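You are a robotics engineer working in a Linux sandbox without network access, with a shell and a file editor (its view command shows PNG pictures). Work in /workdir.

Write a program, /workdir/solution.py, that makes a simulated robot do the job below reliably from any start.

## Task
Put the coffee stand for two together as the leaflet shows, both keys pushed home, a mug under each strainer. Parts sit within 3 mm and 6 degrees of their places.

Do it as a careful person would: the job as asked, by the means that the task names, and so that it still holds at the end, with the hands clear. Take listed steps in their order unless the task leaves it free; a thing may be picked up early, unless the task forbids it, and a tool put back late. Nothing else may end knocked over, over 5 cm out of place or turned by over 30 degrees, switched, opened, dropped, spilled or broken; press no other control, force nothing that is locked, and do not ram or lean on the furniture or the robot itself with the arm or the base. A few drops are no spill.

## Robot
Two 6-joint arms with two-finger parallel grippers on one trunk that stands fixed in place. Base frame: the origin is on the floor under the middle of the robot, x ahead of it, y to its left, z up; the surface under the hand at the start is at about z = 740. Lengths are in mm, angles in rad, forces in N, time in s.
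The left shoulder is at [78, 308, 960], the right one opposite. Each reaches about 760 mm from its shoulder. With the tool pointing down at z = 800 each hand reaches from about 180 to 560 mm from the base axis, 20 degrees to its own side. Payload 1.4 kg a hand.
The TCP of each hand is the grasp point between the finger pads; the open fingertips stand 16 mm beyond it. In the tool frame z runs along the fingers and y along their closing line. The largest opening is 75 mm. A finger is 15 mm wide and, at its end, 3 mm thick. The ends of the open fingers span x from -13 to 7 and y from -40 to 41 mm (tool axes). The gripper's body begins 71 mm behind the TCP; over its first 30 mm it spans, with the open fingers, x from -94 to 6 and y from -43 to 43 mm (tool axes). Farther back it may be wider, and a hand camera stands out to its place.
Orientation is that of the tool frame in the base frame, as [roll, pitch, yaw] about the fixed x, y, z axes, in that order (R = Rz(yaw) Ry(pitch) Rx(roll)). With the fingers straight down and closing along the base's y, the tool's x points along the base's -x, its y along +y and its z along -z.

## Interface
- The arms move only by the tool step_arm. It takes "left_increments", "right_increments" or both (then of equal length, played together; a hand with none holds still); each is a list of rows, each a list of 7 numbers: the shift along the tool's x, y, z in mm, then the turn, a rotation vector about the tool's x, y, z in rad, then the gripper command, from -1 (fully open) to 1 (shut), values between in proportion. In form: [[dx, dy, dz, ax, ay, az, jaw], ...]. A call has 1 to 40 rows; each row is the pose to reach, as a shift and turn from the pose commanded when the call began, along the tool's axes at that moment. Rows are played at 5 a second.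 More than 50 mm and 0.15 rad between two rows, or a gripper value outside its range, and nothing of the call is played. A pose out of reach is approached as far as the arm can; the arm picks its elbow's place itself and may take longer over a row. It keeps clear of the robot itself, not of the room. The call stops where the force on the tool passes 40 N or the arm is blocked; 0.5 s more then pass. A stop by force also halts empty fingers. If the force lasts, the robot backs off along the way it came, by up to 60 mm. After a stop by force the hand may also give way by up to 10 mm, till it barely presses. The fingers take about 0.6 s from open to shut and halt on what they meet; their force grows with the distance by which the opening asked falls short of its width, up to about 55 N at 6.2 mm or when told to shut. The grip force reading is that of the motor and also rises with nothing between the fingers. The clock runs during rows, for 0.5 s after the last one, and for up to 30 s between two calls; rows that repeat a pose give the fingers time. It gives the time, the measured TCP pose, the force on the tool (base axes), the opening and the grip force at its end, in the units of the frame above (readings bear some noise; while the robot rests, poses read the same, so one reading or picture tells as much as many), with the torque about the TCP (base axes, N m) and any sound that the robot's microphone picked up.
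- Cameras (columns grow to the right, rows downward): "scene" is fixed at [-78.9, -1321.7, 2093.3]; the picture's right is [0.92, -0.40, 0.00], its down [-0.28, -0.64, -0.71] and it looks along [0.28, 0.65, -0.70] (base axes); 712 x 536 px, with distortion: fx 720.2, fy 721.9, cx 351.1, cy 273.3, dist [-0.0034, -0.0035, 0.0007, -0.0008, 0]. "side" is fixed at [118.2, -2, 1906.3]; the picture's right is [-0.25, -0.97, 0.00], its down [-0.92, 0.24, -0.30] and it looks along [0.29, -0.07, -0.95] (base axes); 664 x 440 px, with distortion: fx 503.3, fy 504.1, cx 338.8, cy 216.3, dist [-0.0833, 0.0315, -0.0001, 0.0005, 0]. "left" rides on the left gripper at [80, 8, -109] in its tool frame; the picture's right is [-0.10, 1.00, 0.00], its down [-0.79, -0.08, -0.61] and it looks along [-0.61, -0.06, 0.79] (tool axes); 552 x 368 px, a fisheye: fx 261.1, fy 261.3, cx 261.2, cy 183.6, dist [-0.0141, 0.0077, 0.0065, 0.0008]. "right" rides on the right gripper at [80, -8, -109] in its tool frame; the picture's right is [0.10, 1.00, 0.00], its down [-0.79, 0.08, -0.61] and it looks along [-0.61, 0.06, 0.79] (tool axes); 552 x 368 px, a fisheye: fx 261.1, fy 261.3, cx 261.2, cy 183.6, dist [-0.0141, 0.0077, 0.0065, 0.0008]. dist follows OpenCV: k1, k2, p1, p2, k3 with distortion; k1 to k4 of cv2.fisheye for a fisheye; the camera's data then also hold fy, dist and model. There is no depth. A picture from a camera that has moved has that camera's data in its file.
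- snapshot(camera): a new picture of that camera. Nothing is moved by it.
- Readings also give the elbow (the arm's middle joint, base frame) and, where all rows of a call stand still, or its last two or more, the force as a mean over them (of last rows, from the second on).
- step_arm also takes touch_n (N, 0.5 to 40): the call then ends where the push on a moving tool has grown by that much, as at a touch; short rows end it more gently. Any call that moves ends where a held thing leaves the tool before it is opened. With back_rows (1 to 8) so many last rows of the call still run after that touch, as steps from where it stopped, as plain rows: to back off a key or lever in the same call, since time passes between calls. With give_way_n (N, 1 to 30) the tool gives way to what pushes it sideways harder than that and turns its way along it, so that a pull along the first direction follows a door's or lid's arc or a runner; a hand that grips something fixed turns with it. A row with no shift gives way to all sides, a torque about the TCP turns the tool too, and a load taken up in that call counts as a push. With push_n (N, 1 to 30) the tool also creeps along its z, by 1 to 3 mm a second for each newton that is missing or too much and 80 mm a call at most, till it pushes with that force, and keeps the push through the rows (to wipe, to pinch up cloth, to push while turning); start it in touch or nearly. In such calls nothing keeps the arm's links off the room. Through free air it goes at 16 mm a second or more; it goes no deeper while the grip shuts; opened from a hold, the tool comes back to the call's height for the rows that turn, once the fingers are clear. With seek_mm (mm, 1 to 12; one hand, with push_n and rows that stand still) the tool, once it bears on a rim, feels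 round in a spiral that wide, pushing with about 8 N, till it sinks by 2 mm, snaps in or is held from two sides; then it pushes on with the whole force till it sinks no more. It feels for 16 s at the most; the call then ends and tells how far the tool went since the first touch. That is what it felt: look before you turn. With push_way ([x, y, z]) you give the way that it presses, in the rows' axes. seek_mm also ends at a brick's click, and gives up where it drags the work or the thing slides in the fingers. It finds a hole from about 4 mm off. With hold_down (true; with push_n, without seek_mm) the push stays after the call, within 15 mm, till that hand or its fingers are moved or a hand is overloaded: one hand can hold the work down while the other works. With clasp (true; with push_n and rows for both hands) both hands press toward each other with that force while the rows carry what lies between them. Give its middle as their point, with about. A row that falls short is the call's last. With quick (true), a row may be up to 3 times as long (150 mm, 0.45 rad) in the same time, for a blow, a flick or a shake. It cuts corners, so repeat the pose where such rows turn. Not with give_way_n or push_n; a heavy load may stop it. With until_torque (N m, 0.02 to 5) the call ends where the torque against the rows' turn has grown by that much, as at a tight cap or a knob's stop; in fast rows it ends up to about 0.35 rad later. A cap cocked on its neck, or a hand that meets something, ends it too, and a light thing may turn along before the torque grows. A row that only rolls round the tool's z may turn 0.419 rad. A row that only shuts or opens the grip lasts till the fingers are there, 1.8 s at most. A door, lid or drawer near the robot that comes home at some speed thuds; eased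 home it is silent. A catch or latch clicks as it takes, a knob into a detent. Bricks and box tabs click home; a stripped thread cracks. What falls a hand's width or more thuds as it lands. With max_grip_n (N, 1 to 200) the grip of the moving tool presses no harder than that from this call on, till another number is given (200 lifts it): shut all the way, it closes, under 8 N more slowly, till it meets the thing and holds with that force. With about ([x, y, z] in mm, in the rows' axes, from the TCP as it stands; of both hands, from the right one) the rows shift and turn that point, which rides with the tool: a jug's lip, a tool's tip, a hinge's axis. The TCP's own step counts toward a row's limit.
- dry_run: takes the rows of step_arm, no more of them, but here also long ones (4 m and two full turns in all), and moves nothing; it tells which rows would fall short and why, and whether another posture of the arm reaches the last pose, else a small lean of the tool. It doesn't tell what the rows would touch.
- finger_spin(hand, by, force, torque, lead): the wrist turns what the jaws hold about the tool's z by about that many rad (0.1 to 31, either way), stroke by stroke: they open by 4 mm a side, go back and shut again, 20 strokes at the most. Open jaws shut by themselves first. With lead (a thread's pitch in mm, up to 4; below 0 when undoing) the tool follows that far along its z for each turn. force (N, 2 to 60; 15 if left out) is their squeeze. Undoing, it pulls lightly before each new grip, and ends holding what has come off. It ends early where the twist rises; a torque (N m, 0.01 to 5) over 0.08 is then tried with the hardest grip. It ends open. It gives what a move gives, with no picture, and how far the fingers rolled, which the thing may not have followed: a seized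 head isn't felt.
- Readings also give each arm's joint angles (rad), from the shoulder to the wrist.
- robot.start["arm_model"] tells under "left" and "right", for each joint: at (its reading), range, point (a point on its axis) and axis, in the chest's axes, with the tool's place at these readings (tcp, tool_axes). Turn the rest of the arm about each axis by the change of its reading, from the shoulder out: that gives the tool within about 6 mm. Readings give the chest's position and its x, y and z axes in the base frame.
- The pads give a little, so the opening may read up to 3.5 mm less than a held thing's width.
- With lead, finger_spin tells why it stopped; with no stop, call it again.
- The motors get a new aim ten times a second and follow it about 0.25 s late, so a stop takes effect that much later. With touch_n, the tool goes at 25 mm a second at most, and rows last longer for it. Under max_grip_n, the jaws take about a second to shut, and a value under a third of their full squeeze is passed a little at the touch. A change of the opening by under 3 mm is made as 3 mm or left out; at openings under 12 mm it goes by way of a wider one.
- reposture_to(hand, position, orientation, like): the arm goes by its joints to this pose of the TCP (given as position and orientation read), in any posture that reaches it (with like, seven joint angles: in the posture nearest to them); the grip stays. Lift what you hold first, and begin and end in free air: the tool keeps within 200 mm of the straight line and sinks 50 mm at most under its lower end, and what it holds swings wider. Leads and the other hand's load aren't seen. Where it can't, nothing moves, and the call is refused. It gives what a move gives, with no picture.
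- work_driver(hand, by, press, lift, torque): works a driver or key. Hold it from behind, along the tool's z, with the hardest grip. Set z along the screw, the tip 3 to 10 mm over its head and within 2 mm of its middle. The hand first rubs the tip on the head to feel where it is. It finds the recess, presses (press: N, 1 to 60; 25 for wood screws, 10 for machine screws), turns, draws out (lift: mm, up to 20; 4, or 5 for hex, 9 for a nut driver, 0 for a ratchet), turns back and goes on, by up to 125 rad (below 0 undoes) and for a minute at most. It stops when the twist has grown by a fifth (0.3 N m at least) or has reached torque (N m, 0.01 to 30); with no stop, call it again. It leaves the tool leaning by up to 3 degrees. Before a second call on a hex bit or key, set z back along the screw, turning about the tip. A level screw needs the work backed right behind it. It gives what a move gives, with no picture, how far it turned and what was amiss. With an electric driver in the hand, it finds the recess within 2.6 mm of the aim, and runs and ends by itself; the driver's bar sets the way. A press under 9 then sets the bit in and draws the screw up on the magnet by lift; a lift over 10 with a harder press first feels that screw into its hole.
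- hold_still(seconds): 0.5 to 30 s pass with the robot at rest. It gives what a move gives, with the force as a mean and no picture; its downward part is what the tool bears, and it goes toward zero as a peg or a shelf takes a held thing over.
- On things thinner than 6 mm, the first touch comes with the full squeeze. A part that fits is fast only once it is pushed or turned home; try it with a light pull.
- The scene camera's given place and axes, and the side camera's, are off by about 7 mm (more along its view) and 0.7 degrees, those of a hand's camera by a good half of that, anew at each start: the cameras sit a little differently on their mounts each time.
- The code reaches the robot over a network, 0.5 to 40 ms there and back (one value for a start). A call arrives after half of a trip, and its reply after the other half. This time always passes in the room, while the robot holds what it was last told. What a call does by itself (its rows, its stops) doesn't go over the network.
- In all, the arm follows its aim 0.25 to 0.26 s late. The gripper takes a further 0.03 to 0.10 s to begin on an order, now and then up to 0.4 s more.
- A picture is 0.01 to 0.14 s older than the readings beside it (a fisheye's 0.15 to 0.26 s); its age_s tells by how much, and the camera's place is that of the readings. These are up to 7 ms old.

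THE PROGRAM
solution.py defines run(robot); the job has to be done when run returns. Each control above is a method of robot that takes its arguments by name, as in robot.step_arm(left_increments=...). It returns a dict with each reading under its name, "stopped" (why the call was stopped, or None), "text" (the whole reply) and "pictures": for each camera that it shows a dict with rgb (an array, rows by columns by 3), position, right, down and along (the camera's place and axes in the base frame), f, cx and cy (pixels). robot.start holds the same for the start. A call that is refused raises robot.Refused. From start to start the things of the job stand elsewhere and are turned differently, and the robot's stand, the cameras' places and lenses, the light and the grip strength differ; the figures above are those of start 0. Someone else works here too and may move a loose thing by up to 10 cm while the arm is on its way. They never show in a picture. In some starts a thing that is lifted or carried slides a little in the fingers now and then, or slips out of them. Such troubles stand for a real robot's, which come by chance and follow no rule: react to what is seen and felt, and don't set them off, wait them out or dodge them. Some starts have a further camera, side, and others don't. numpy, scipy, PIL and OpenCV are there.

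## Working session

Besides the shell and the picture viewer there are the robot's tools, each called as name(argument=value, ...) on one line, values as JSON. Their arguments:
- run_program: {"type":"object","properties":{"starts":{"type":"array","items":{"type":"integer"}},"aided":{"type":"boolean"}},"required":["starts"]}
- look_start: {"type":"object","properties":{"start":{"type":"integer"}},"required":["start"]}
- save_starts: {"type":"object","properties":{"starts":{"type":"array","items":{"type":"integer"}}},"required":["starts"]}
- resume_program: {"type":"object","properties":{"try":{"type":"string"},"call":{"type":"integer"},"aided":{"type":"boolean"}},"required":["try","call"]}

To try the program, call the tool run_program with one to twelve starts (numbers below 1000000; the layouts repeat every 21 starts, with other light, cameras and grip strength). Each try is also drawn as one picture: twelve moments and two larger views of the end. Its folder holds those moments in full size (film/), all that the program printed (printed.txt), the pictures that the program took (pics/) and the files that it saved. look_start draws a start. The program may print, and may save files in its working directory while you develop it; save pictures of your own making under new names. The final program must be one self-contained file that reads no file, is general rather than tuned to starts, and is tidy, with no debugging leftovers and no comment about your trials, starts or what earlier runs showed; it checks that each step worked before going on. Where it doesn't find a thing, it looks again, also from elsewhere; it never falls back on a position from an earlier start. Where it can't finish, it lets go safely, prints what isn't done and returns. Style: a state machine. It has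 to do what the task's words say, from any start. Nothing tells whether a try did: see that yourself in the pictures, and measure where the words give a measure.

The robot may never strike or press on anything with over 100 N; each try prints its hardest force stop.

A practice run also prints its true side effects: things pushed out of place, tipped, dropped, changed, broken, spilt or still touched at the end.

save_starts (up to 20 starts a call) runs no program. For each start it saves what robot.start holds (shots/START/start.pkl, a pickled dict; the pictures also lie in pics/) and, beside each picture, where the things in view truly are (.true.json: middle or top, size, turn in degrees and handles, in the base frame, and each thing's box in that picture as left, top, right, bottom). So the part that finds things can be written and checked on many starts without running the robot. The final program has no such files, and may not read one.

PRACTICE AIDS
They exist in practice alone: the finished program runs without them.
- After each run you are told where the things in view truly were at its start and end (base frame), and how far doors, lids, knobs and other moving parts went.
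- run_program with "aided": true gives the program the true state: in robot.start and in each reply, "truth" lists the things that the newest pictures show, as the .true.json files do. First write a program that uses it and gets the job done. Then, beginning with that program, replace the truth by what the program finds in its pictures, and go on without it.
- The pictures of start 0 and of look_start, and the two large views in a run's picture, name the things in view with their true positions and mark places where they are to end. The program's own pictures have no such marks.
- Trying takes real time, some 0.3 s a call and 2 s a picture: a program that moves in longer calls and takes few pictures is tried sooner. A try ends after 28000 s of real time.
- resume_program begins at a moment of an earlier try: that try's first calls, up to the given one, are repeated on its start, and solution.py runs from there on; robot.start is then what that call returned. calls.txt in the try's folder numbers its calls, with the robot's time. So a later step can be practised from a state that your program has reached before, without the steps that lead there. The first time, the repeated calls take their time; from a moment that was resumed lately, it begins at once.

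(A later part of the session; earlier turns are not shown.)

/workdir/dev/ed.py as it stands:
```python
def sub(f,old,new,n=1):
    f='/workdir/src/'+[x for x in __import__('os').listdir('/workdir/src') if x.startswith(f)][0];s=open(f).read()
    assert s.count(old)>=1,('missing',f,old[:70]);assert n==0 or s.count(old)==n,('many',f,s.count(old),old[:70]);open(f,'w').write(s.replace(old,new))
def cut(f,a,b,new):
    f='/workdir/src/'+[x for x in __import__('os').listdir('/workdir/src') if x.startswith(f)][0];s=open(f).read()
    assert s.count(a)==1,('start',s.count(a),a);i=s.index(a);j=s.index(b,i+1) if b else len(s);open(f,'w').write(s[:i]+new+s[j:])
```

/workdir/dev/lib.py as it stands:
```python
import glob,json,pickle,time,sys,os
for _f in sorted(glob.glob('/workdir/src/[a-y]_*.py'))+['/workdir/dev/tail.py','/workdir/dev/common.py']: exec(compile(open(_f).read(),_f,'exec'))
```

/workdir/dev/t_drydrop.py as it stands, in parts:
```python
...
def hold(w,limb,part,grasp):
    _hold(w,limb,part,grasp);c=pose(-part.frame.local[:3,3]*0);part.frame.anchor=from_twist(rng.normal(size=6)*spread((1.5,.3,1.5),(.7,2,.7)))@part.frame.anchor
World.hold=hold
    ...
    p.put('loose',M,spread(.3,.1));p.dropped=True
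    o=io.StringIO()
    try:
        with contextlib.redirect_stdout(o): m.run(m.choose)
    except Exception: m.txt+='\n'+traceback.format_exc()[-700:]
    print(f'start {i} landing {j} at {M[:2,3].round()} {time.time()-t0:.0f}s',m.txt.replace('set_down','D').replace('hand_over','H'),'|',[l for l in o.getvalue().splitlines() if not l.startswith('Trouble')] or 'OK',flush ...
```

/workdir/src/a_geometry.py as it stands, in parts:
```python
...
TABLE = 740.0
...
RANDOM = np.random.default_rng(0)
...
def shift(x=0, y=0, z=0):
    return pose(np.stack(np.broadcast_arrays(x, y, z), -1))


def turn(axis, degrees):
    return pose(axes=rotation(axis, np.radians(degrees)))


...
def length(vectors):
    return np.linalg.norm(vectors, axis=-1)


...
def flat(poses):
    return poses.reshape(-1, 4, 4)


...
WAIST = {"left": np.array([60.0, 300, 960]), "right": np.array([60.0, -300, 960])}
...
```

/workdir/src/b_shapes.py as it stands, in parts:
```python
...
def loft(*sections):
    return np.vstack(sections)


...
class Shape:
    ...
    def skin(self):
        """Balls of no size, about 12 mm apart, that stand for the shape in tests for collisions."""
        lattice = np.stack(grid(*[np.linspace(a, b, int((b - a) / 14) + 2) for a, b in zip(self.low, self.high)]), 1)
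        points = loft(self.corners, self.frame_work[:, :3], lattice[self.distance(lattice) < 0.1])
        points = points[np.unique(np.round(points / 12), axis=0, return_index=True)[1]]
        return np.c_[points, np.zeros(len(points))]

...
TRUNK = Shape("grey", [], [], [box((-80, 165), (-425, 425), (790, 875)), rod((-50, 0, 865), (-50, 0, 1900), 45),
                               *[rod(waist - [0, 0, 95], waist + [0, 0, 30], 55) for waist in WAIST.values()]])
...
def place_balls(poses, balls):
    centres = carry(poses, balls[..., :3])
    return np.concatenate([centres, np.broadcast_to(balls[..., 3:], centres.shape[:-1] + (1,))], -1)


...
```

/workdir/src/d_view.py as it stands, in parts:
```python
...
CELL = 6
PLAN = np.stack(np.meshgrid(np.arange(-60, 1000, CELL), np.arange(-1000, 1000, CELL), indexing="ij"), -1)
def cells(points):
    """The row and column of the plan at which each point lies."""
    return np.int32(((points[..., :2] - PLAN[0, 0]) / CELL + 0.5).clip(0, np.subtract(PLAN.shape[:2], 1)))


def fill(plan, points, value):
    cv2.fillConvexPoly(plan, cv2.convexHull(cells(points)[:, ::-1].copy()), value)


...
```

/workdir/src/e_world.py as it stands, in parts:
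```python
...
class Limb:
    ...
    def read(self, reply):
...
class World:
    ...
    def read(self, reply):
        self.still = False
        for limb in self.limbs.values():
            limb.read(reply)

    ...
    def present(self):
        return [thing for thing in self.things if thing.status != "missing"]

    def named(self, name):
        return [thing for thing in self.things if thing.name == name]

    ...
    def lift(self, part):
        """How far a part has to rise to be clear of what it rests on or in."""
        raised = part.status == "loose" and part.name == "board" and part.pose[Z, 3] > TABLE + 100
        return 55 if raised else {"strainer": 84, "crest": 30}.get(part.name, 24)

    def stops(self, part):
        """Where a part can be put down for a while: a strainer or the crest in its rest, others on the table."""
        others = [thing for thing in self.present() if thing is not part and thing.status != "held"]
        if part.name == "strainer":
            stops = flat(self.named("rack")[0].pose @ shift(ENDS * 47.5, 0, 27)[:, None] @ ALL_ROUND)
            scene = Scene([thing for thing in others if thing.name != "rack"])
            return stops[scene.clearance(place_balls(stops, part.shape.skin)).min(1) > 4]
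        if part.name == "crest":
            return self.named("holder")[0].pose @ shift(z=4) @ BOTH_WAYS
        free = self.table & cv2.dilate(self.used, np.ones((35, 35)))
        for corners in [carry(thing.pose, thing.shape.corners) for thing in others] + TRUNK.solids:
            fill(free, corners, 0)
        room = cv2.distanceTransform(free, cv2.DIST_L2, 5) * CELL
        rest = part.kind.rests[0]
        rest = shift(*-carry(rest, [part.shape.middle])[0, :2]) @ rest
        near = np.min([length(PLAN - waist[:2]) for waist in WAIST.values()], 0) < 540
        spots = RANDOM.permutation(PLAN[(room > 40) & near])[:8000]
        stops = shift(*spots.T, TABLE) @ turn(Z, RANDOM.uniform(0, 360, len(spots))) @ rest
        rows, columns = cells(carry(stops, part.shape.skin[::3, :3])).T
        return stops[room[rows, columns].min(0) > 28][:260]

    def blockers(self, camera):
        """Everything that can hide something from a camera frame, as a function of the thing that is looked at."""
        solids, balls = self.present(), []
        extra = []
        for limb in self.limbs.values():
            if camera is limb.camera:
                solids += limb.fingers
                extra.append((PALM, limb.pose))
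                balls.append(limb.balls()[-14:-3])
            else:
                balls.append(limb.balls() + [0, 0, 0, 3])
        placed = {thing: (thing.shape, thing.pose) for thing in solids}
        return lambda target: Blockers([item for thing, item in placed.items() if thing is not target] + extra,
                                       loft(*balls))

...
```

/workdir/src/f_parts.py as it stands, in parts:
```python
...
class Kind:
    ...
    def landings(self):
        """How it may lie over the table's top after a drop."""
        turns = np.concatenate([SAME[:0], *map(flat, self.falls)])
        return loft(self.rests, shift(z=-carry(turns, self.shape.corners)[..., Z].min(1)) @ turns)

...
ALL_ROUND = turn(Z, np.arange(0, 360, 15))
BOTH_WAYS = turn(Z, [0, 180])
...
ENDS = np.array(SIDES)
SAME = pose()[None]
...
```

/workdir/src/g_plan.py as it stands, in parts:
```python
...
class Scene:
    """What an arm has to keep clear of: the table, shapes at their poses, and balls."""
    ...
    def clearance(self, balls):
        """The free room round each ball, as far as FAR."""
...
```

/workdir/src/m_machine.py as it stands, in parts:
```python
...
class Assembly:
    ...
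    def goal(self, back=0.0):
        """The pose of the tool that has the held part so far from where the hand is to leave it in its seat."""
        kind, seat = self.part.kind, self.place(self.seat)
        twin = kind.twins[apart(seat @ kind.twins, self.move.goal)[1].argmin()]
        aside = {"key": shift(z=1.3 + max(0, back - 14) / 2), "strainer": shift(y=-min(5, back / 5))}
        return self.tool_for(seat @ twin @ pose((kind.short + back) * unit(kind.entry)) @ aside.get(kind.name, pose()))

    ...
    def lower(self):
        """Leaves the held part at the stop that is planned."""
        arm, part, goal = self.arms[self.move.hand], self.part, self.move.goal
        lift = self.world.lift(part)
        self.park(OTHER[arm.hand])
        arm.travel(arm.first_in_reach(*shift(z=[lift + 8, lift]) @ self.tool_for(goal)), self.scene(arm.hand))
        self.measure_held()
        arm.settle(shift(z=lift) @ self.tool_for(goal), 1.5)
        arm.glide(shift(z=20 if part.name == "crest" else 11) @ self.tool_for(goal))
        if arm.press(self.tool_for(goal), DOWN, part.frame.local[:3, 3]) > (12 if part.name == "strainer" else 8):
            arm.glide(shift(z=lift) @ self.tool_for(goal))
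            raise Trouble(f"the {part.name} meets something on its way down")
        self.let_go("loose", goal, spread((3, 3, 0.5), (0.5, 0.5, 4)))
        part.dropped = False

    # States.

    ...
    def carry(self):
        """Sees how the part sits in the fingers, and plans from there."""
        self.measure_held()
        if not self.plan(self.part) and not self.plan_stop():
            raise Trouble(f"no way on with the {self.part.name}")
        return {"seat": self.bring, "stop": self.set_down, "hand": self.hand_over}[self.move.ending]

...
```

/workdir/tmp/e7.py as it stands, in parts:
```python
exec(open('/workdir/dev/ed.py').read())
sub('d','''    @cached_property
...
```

```bash
cd /workdir && export OMP_NUM_THREADS=1 && python3 - <<'E'
exec(open('/workdir/dev/ed.py').read())
cut('e','    def stops(self, part):','    def blockers(','''    def stops(self, part):
        """Where a part can be put down for a while: a strainer or the crest in its rest, others on the table.

        One that was dropped may also be laid down there in any way in which it might have landed.
        """
        others = [thing for thing in self.present() if thing is not part and thing.status != "held"]
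        own, rests = SAME[:0], part.kind.landings[len(part.kind.rests):] if part.dropped else SAME[:0]
        if part.name == "strainer":
            own = flat(self.named("rack")[0].pose @ shift(ENDS * 47.5, 0, 27)[:, None] @ ALL_ROUND)
            scene = Scene([thing for thing in others if thing.name != "rack"])
            own = own[scene.clearance(place_balls(own, part.shape.skin)).min(1) > 4]
        elif part.name == "crest":
            own = self.named("holder")[0].pose @ shift(z=4) @ BOTH_WAYS
        else:
            rests = loft(part.kind.rests[[0] * (1 + len(rests) // 2)], rests)
        if not len(rests):
            return own
        free = self.table & cv2.dilate(self.used, np.ones((35, 35)))
        for corners in [carry(thing.pose, thing.shape.corners) for thing in others] + TRUNK.solids:
            fill(free, corners, 0)
        room = cv2.distanceTransform(free, cv2.DIST_L2, 5) * CELL
        near = np.min([length(PLAN - waist[:2]) for waist in WAIST.values()], 0) < 540
        spots = RANDOM.permutation(PLAN[(room > 40) & near])[:8000]
        rests = shift(*-carry(rests, [part.shape.middle])[:, 0, :2].T) @ rests
        stops = shift(*spots.T, TABLE) @ turn(Z, RANDOM.uniform(0, 360, len(spots))) @ RANDOM.choice(rests, len(spots))
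        rows, columns = cells(carry(stops, part.shape.skin[::3, :3])).T
        return loft(own, stops[room[rows, columns].min(0) > 28][:260 + 140 * part.dropped])

''')
sub('m','''        part.dropped = False

''','''        part.dropped &= goal[Z, :3] @ part.kind.rests[0][Z, :3] < 0.9

''')
E
sed -i 's/m.txt+=. .+(f.{m.part.name}:/m.txt+=" "+(f'"'"'{m.part.name[:1]}:/' dev/t_drydrop.py
(timeout 570 python3 dev/t_drydrop.py key 20 > tmp/o1 2>&1 &) ; timeout 200 python3 dev/t_drydrop.py mug 18; timeout 370 python3 dev/t_drydrop.py strainer 12; cat tmp/o1
```

```text
start 17 landing 0 at [253. -57.] 11s  m:l56(6) D m:r56(2) | OK
start 12 landing 1 at [300. -42.] 1s  m:r56(2) | OK
start 17 landing 2 at [ 509. -502.] 1s  [choose: no way to bring a mug to its place] recover [choose: no way to bring a mug to its place] give_up | ['Not done: mug']
start 5 landing 3 at [246. 105.] 1s  m:r4(12) | OK
start 6 landing 4 at [595. 226.] 4s  m:l56(7) D m:l56(2) | OK
start 4 landing 5 at [ 244. -363.] 12s  m:r56(12) H D m:r56(2) | OK
start 11 landing 0 at [ 339. -580.] 5s  m:r56(7) D m:r56(2) | OK
start 19 landing 1 at [ 509. -256.] 1s  m:r56(3) | OK
start 14 landing 2 at [275. -88.] 1s  m:r4(6) | OK
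start 14 landing 3 at [ 439. -283.] 1s  [choose: no way to bring a mug to its place] recover [choose: no way to bring a mug to its place] give_up | ['Not done: mug']
start 7 landing 4 at [ 635. -166.] 4s  m:r56(7) D m:r56(2) | OK
start 6 landing 5 at [560. 307.] 13s  m:l56(11) H D m:l56(2) | OK
start 10 landing 0 at [269. -70.] 4s  m:r56(9) H | OK
start 15 landing 1 at [ 380. -276.] 4s  m:l56(6) D m:r56(2) | OK
start 3 landing 2 at [ 371. -373.] 1s  m:r4(5) | OK
start 13 landing 3 at [305. 222.] 2s  m:r4(7) | OK
start 19 landing 4 at [ 485. -358.] 1s  m:r56(2) | OK
start 12 landing 5 at [ 518. -305.] 5s  m:r56(8) D m:l56(2) | OK
start 17 landing 0 at [253. -57.] 11s  s:r14(12) D s:r14(6) D s:r14(2) | OK
start 12 landing 1 at [ 319. -344.] 4s  s:r14(7) D s:r14(2) | OK
start 12 landing 2 at [286. 192.] 12s  [choose: no way to bring a strainer to its place] recover [choose: no way to bring a strainer to its place] give_up | ['Not done: strainer']
start 18 landing 0 at [629. 328.] 6s  s:l14(17) H | OK
start 18 landing 1 at [246. 217.] 10s  [choose: no way to bring a strainer to its place] recover [choose: no way to bring a strainer to its place] give_up | ['Not done: strainer']
start 14 landing 2 at [ 267. -131.] 12s  [choose: no way to bring a strainer to its place] recover [choose: no way to bring a strainer to its place] give_up | ['Not done: strainer']
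start 17 landing 0 at [405.  17.] 10s  s:r14(12) D s:r14(2) | OK
start 19 landing 1 at [ 244. -113.] 8s  s:r14(8) D s:r14(2) | OK
start 0 landing 2 at [348. 255.] 10s  [choose: no way to bring a strainer to its place] recover [choose: no way to bring a strainer to its place] give_up | ['Not done: strainer']
start 6 landing 0 at [366. 189.] 3s  s:l14(8) D s:r14(2) | OK
start 17 landing 1 at [ 318. -185.] 4s  s:r14(8) D s:r14(2) | OK
start 18 landing 2 at [ 606. -313.] 11s  [choose: no way to bring a strainer to its place] recover [choose: no way to bring a strainer to its place] give_up | ['Not done: strainer']
start 17 landing 0 at [253. -57.] 10s  k:r48(21) H D k:r18(3) drive | OK
start 12 landing 1 at [573. 241.] 6s  k:l8(12) D k:l8(12) H drive | OK
start 10 landing 2 at [246. 255.] 5s  k:l20(21) H drive | OK
start 12 landing 3 at [ 612. -386.] 13s  k:r8(28) D k:l8(12) H drive | OK
start 2 landing 0 at [355.  72.] 4s  k:l20(16) H drive | OK
start 2 landing 1 at [403. 344.] 3s  k:l48(13) H drive | OK
start 8 landing 2 at [348.  55.] 5s  k:l48(15) H drive | OK
start 1 landing 3 at [ 339. -251.] 9s  k:r8(16) H D k:r18(3) drive | OK
start 7 landing 0 at [318. 165.] 3s  k:l20(16) H drive | OK
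start 13 landing 1 at [ 606. -413.] 10s  k:r48(22) H D k:r24(6) drive | OK
start 5 landing 2 at [266.  81.] 3s  k:l48(18) H drive | OK
start 19 landing 3 at [ 457. -325.] 8s  k:r8(17) H D k:r18(3) drive | OK
start 5 landing 0 at [ 468. -541.] 8s  k:r48(28) H H drive | OK
start 15 landing 1 at [397. 213.] 3s  k:l8(12) H drive | OK
start 11 landing 2 at [ 250. -562.] 10s  k:r48(22) H H drive | OK
start 3 landing 3 at [ 295. -257.] 7s  k:l8(13) D k:r24(6) drive | OK
start 19 landing 0 at [ 273. -124.] 8s  k:r48(20) H D k:r18(3) drive | OK
start 2 landing 1 at [275. -62.] 3s  k:l8(12) H drive | OK
start 17 landing 2 at [ 551. -527.] 10s  k:r48(25) H D k:r18(3) drive | OK
start 19 landing 3 at [ 343. -289.] 10s  k:r8(17) H D k:r18(4) drive | OK
```

```bash
cd /workdir && export OMP_NUM_THREADS=1 && python3 - <<'E'
s=open('/workdir/dev/t_drydrop.py').read()
s=s.replace("    o=io.StringIO()\n","    if os.environ.get('ONLY') and str(k) not in os.environ['ONLY'].split(','): continue\n    if os.environ.get('ONLY'): why(w,p,M,(0,0,w.lift(p)),3)\n    o=io.StringIO()\n")
s=s.replace("rng.normal(size=6)","RANDOM.normal(size=6)").replace("print(f'start {i}","print(f'{k}: start {i}")
open('/workdir/dev/t_drydrop.py','w').write(s)
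E
(timeout 570 python3 dev/t_drydrop.py mug 30 | grep -v "OK$" > tmp/o1 2>&1 &) ; ONLY=2,4,5 timeout 370 python3 dev/t_drydrop.py strainer 12; sleep 60; cat tmp/o1
```

```text
    left 411 w14 tcp [  0. -72.  77.] z [-0.   -0.01 -1.  ] J [ -30.   18.  145.   17.   -0. -113.] room 0.08 clear -1.5 (0, 0) fing14 table
    left 411 w14 tcp [ -0. -76.  78.] z [-0.08 -0.64 -0.76] J [ -5.  35. 149.  -2. -40. -87.] room 0.45 clear -1.8 (0, 0) fing14 table
    left 411 w14 tcp [ -0. -73.  77.] z [-0.02 -0.18 -0.98] J [ -23.   18.  148.   10.  -10. -107.] room 0.20 clear -2.0 (0, 0) fing14 table
    right 109 w14 tcp [  0. -70.  77.] z [ 0.02  0.16 -0.99] J [ 66.  60.  66.  46.   3. -17.] room 0.49 clear -2.4 (0, 0) fing14 table
    right 109 w14 tcp [  0. -69.  78.] z [ 0.04  0.33 -0.94] J [ 65.  51.  84.  27.   6. -17.] room 0.82 clear -3.2 (0, 0) fing14 table
    right 109 w14 tcp [  0. -60.  77.] z [-0.   -0.01 -1.  ] J [ 67.  70.  48.  63.  -0. -16.] room 0.16 clear -3.4 (0, 0) fing14 table
2: start 17 landing 2 at [246.  55.] 15s  [choose: no way to bring a strainer to its place] recover [choose: no way to bring a strainer to its place] give_up | ['Not done: strainer']
    left 196 w14 tcp [  5. -57.  85.] z [-0.19  0.21 -0.96] J [-38.  30. 128.  38.   2.  20.] room 0.54 clear 4.5 (0, 0) fing14 table
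    left 196 w14 tcp [  6. -58.  85.] z [-0.27  0.35 -0.9 ] J [-40.  39. 119.  48.   5.  17.] room 0.41 clear 4.4 (1, 0) wrist board
    left 196 w14 tcp [  5. -60.  86.] z [-0.2   0.56 -0.8 ] J [-46.  47. 112.  55.  14.  10.] room 0.32 clear 3.7 (0, 0) fing14 table
    right 159 w14 tcp [  5. -63.  85.] z [-0.35  0.48 -0.81] J [ 65.  57.  73.  30.  31. -51.] room 0.77 clear 2.8 (0, 0) fing14 table
    right 159 w14 tcp [  4. -63.  86.] z [-0.27  0.67 -0.69] J [ 64.  49.  96.  -0.  32. -45.] room 0.97 clear 2.0 (0, 0) fing14 table
    right 159 w14 tcp [  5. -63.  85.] z [-0.41  0.59 -0.69] J [ 62.  54.  83.  17.  40. -49.] room 0.84 clear 0.6 (0, 0) wrist strainer
4: start 7 landing 1 at [256. 295.] 6s  s:l14(9) D s:r14(2) | OK
    left 178 w14 tcp [ -0. -75.  78.] z [ 0.02 -0.18 -0.98] J [-58.  32. 118.  20.  -5.  26.] room 0.88 clear -2.5 (0, 0) fing14 table
    left 178 w14 tcp [ -0. -76.  79.] z [ 0.04 -0.35 -0.94] J [-55.  27. 129.   6. -10.  27.] room 0.80 clear -3.3 (0, 0) fing14 table
    left 178 w14 tcp [ -0. -78.  82.] z [ 0.08 -0.77 -0.64] J [-46.  28. 154. -45. -29.  27.] room 0.37 clear -3.6 (0, 0) fing14 table
    right 151 w14 tcp [  0. -72.  77.] z [ 0.   -0.01 -1.  ] J [ 64.  44.  97.  39.  -0. -32.] room 0.59 clear -1.5 (0, 0) fing14 table
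    right 151 w14 tcp [ -0. -73.  77.] z [ 0.02 -0.18 -0.98] J [ 66.  52.  84.  53.  -5. -29.] room 0.38 clear -2.0 (0, 0) fing14 table
    right 151 w14 tcp [ -0. -74.  77.] z [ 0.04 -0.35 -0.94] J [ 68.  62.  70.  67. -10. -27.] room 0.15 clear -2.2 (0, 0) fing14 table
5: start 17 landing 2 at [251. -66.] 13s  [choose: no way to bring a strainer to its place] recover [choose: no way to bring a strainer to its place] give_up | ['Not done: strainer']
```

```bash
cd /workdir && ls && wc -l src/* && cat dev/mk.sh
```

```text
dev
pics
runs
shots
solution.py
src
src_bak1
src_bak2
src_bak3
src_bak4
src_bak5
src_bak6
src_bak7
start0
tmp
   164 src/a_geometry.py
   264 src/b_shapes.py
   130 src/c_belief.py
   303 src/d_view.py
   421 src/e_world.py
   170 src/f_parts.py
   281 src/g_plan.py
   175 src/h_arm.py
   586 src/m_machine.py
  2494 total
#!/bin/bash
# mk.sh final            -> solution.py without tail
# mk.sh [python lines]   -> solution.py with dev tail; extra lines (RESUME=..., STOP_AT=...) or @file appended
cd /workdir; cat src/[a-y]_*.py > solution.py
if [ "$1" != final ]; then cat dev/tail.py >> solution.py
for a in "$@"; do if [[ $a == @* ]]; then cat "${a:1}" >> solution.py; else echo "$a" >> solution.py; fi; done; fi
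python3 -c "import ast;ast.parse(open('/workdir/solution.py').read())"
```

```bash
cd /workdir && cat src/f_parts.py
```

```text
# ---------------------------------------------------------------------------------------------------- parts

@dataclass
class Grasps:
    """Poses of the tool in a part's frame. Each has the width that it holds, the opening to come with, a cost,
    and for each of the EXITS whether the open hand gets clear of the part that way."""
    tools: np.ndarray
    widths: np.ndarray
    openings: np.ndarray
    costs: np.ndarray
    exits: np.ndarray

    def __getitem__(self, chosen):
        return Grasps(*(values[chosen] for values in vars(self).values()))

    def __add__(self, other):
        return Grasps(*map(np.concatenate, zip(vars(self).values(), vars(other).values())))

    def __len__(self):
        return len(self.tools)


EXITS = np.array([rotation(Y, np.radians(angle))[:, Z] * -way for way in (58, 38) for angle in (0, 35, 70, -35)])


def pinches(frames, width, opening, cost=0.0, depths=(0,), tilts=np.arange(0, 360, 5)):
    """Grasps that close along the y axes of some frames, from all round, with their middles so far along the pads."""
    tilt, roll, depth = grid(tilts, (0, 180), depths)
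    tools = flat(flat(frames)[:, None] @ (turn(Y, tilt) @ turn(Z, roll) @ shift(1.5, 0, -depth)))
    costs = np.add.outer(np.broadcast_to(cost, len(flat(frames))), 0.06 * (depth - min(depths))).ravel()
    ones = np.ones(len(tools))
    return Grasps(tools, width * ones, opening * ones, costs, np.ones((len(tools), len(EXITS)), bool))


def keeping_off(shape, least, grasps):
    """Those grasps in which the shut hand leaves a shape at least so much room."""
    balls = place_balls(grasps.tools, hand_balls("left", grasps.widths))
    return grasps[(shape.distance(balls[..., :3]) - balls[..., 3]).min(1) > least]


def board_pinches(height, depths, cost):
    """Grasps of the top board: between its holes, at its ends, and beside its holes."""
    return (pinches(shift(z=height) @ CROSSWISE, 40, 60, cost, depths)
            + pinches(shift(ENDS * 125.5, 0, height) @ CROSSWISE, 65, 75, cost + 1.5, depths)
            + pinches(shift(*grid(ENDS * CUP_X, ENDS * 46, [height])), 18, 42, cost + 1.5, depths))


@dataclass(eq=False)
class Kind:
    """A kind of part."""
    name: str
    shape: Shape
    mass: float              # in kg
    rests: np.ndarray        # how it may lie over the table's top; the usual way comes first
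    twins: np.ndarray        # the turns that leave it the same
    lookalikes: np.ndarray   # the turns that leave it nearly the same
    entry: tuple             # where it sets out for its seat, in its own frame
    engagement: float        # how far it still has to go when it meets the seat's rim
    candidates: Grasps
    snug: bool = False       # whether its seat guides it
    host: str = "base"       # the part that its seat goes by
    short: float = 0         # how far from home the fingers have to leave it
    allowance: float = 3     # how far from its place it may be measured
    falls: tuple = ()        # stacks of turns with which it may land when it is dropped
    upsets: tuple = ()       # the turns that are then hard to tell from one another

    @cached_property
    def landings(self):
        """How it may lie over the table's top after a drop."""
        turns = np.concatenate([SAME[:0], *map(flat, self.falls)])
        return loft(self.rests, shift(z=-carry(turns, self.shape.corners)[..., Z].min(1)) @ turns)

    @cached_property
    def grasps(self):
        return self.free(self.candidates)

    def free(self, candidates):
        """Those grasps whose open hand can come in clear of the part."""
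        def clear(grasps, offset, least):
            balls = place_balls(grasps.tools @ pose(offset), hand_balls("left", grasps.openings))
            room = self.shape.distance(balls[..., :3]) - balls[..., 3]
            return (room.min(1) > least) & (room[:, len(FINGER_BALLS):].min(1) > 8)

        kept = []
        for some in np.array_split(np.arange(len(candidates)), len(candidates) // 500 + 1):
            grasps = candidates[some]
            grasps = grasps[clear(grasps, (0, 0, 0), 1.8)]
            for index, way in enumerate(EXITS):
                for share, least in ((1, 10), (0.2, 1.8), (0.5, 1.8)):
                    left = np.flatnonzero(grasps.exits[:, index])
                    grasps.exits[left, index] = clear(grasps[left], share * way, least)
            kept.append(grasps[grasps.exits.any(1)])
        return sum(kept[1:], kept[0])

    def slanted(self, count):
        """Random grasps of narrow places that meet them at a slant. A light part turns into line as the fingers shut."""
        grasps = self.candidates[RANDOM.choice(np.flatnonzero(self.candidates.widths < 23), count)]
        steps = RANDOM.uniform(-1, 1, (count, 6)) * spread((3, 0, 3), (36, 5, 36))
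        slants = np.degrees(length(steps[:, 3:]))
        return replace(grasps, tools=grasps.tools @ shift(z=12) @ from_twist(steps) @ shift(z=-12.5),
                       openings=grasps.widths + 16 + 0.4 * slants, costs=grasps.costs + 1 + slants / 8)


ALL_ROUND = turn(Z, np.arange(0, 360, 15))
BOTH_WAYS = turn(Z, [0, 180])
CROSSWISE = turn(Z, 90)
FROM_ABOVE = np.arange(120, 241, 5)
POST_HOLDS = np.arange(40, 190, 24)
GRIP_HOLDS = shift(0, [-60, -72], 83.3)[:, None] @ turn(Y, np.arange(0, 180, 10)) @ CROSSWISE
ENDS = np.array(SIDES)
SAME = pose()[None]
ANY_WAY = turn(Z, np.arange(0, 360, 5))
OVER = turn(X, 180)
KINDS = {kind.name: kind for kind in (
    Kind("dish", DISH, 0.06, rests=SAME, twins=ALL_ROUND, lookalikes=SAME, entry=(0, 0, 22), engagement=5,
         candidates=pinches(shift(z=14) @ ALL_ROUND[:12], 70, 75, 0, (8, 11))
         + pinches(ALL_ROUND @ shift(0, 33, 13), 4, 26, 1.5, (10,), FROM_ABOVE)
         + pinches(ALL_ROUND @ shift(0, 33, 14.3), 4, 24, 2.5, (13,), FROM_ABOVE)
         + pinches(shift(z=5) @ ALL_ROUND[:12], 69, 75, 3, (8,), np.arange(-40, 41, 10)),
         falls=(OVER,), upsets=(shift(z=16) @ OVER,)),
    Kind("mug", MUG, 0.08, rests=SAME, twins=SAME, lookalikes=ANY_WAY, entry=(0, 0, 30), engagement=12,
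         candidates=keeping_off(Shape("blue", MUG_HANDLE), 4,
                                pinches(shift(z=[38, 50])[:, None] @ ALL_ROUND[:12], 56, 74)
                                + pinches(ALL_ROUND @ shift(0, 26.5, 56), 4, 26, 1.5, (6,), FROM_ABOVE)),
         allowance=2.3, falls=(turn(Y, 90) @ turn(Z, [-58, 58, 100, -100, 180]), OVER), upsets=(shift(z=62) @ OVER,)),
    Kind("post", POST, 0.12, rests=shift(z=9) @ turn(Y, [-90]), twins=BOTH_WAYS,
         lookalikes=shift(z=[0, 215, 234]) @ turn(X, [0, 180, 180]), entry=(0, 0, 36), engagement=20,
         candidates=pinches(shift(z=POST_HOLDS), 50, 68, np.abs(POST_HOLDS - 112) / 120, (10, 13))
         + pinches(shift(z=POST_HOLDS) @ CROSSWISE, 18, 45, np.abs(POST_HOLDS - 112) / 120),
         snug=True, falls=(turn(X, 90),)),
    Kind("board", BOARD, 0.18, rests=shift(z=[0, 12]), twins=SAME, lookalikes=BOTH_WAYS, entry=(0, 0, 55), engagement=39,
         candidates=board_pinches(7, (4, 8, 13), 0) + board_pinches(9.5, (13,), 1.2), snug=True),
    Kind("key", KEY, 0.01, rests=SAME, twins=SAME, lookalikes=BOTH_WAYS, entry=(-27, 0, 0), engagement=13,
         candidates=pinches(shift([-16, -20], 0, 12), 18, 36, [0, 0.2], (6, 10))
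         + pinches(shift(-16, 0, 12) @ turn(Z, [-42, 42]), 24, 42, 1.5, (6, 10))
         + pinches(shift(-15, 0, 15) @ turn(Z, [-56, -30, 30, 56]), 24, 40, 2.5, (11,), FROM_ABOVE)
         + pinches(shift(z=5) @ CROSSWISE, 48, 66, 2, (12, 14))
         + pinches(shift(-16, 0, 10) @ turn(X, 90), 20, 38, 2, (8, 11))
         + keeping_off(KEY, -1, pinches(shift(4, 0, 7), 8, 28, 0.7, (10, 13))),
         snug=True, host="post", short=17, allowance=1.8, falls=(turn(X, [90, 180, 270]), turn(Y, -90)),
         upsets=tuple(shift(z=10) @ turn(X, [90, 180, 270]) @ shift(z=-10))),
    Kind("crest", CREST, 0.02, rests=shift(z=[4]), twins=BOTH_WAYS, lookalikes=SAME, entry=(0, 0, 25), engagement=12,
         candidates=pinches(shift([0, -20, 20, -32, 32], 0, [54, 48, 48, 34, 34]), 8, 30, [0, 0.2, 0.2, 0.5, 0.5], (0, 7))
         + pinches(shift(z=32) @ turn(X, 90), 64, 75, 3, (12.5, 14)),
         snug=True, host="board", falls=(turn(X, 90),)),
    Kind("strainer", STRAINER, 0.03, rests=shift(z=[27]), twins=SAME, lookalikes=ANY_WAY, entry=(0, 0, 82), engagement=40,
         candidates=keeping_off(STRAINER, -1, pinches(GRIP_HOLDS, 14, 36, 0, (6,), np.arange(0, 360, 10))),
         host="board", allowance=2.5, falls=(turn(Y, 69) @ turn(Z, [28, 152]), turn(X, 189.5))))}

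# In the frame of a key's seat: pinches of its head against the tenon. They lean, so that the inner fingertip is
# over the blade and the outer one low on the head. They begin wide open and farther out, so that the inner finger
# stays by the tenon while the outer one pushes.
PINCH_LINE = shift(6, 0, 22.5) @ turn(Y, -9)
KEY_PINCHES = pinches(PINCH_LINE @ shift(-15) @ CROSSWISE, 30.7, 46, 0, (13,), np.arange(100, 261, 10))
KEY_PINCHES.costs += 2 * (1 + KEY_PINCHES.tools[:, Z, Z])
KEY_REACHES = replace(KEY_PINCHES, tools=pose(-17.5 * PINCH_LINE[:3, X]) @ KEY_PINCHES.tools,
                      openings=np.full(len(KEY_PINCHES), 75.0))

# The leaflet's steps: each part's seat in the frame of the base, whose y axis points to the back.
FOOT, SHELF = 13.0, 222.0
STEPS = (
    ("dish", shift(ENDS * CUP_X, 0, 28)),
    ("mug", shift(ENDS * CUP_X, 0, 32.5) @ turn(Z, -90)),
    ("post", shift(ENDS * POST_X, 0, FOOT)),
    ("board", shift(z=[SHELF - 14])),
    ("key", BOTH_WAYS @ shift(-POST_X, 0, SHELF)),
    ("crest", shift(0, [CREST_Y], SHELF - 12)),
    ("strainer", shift(ENDS * CUP_X, 0, SHELF - 70)))
```

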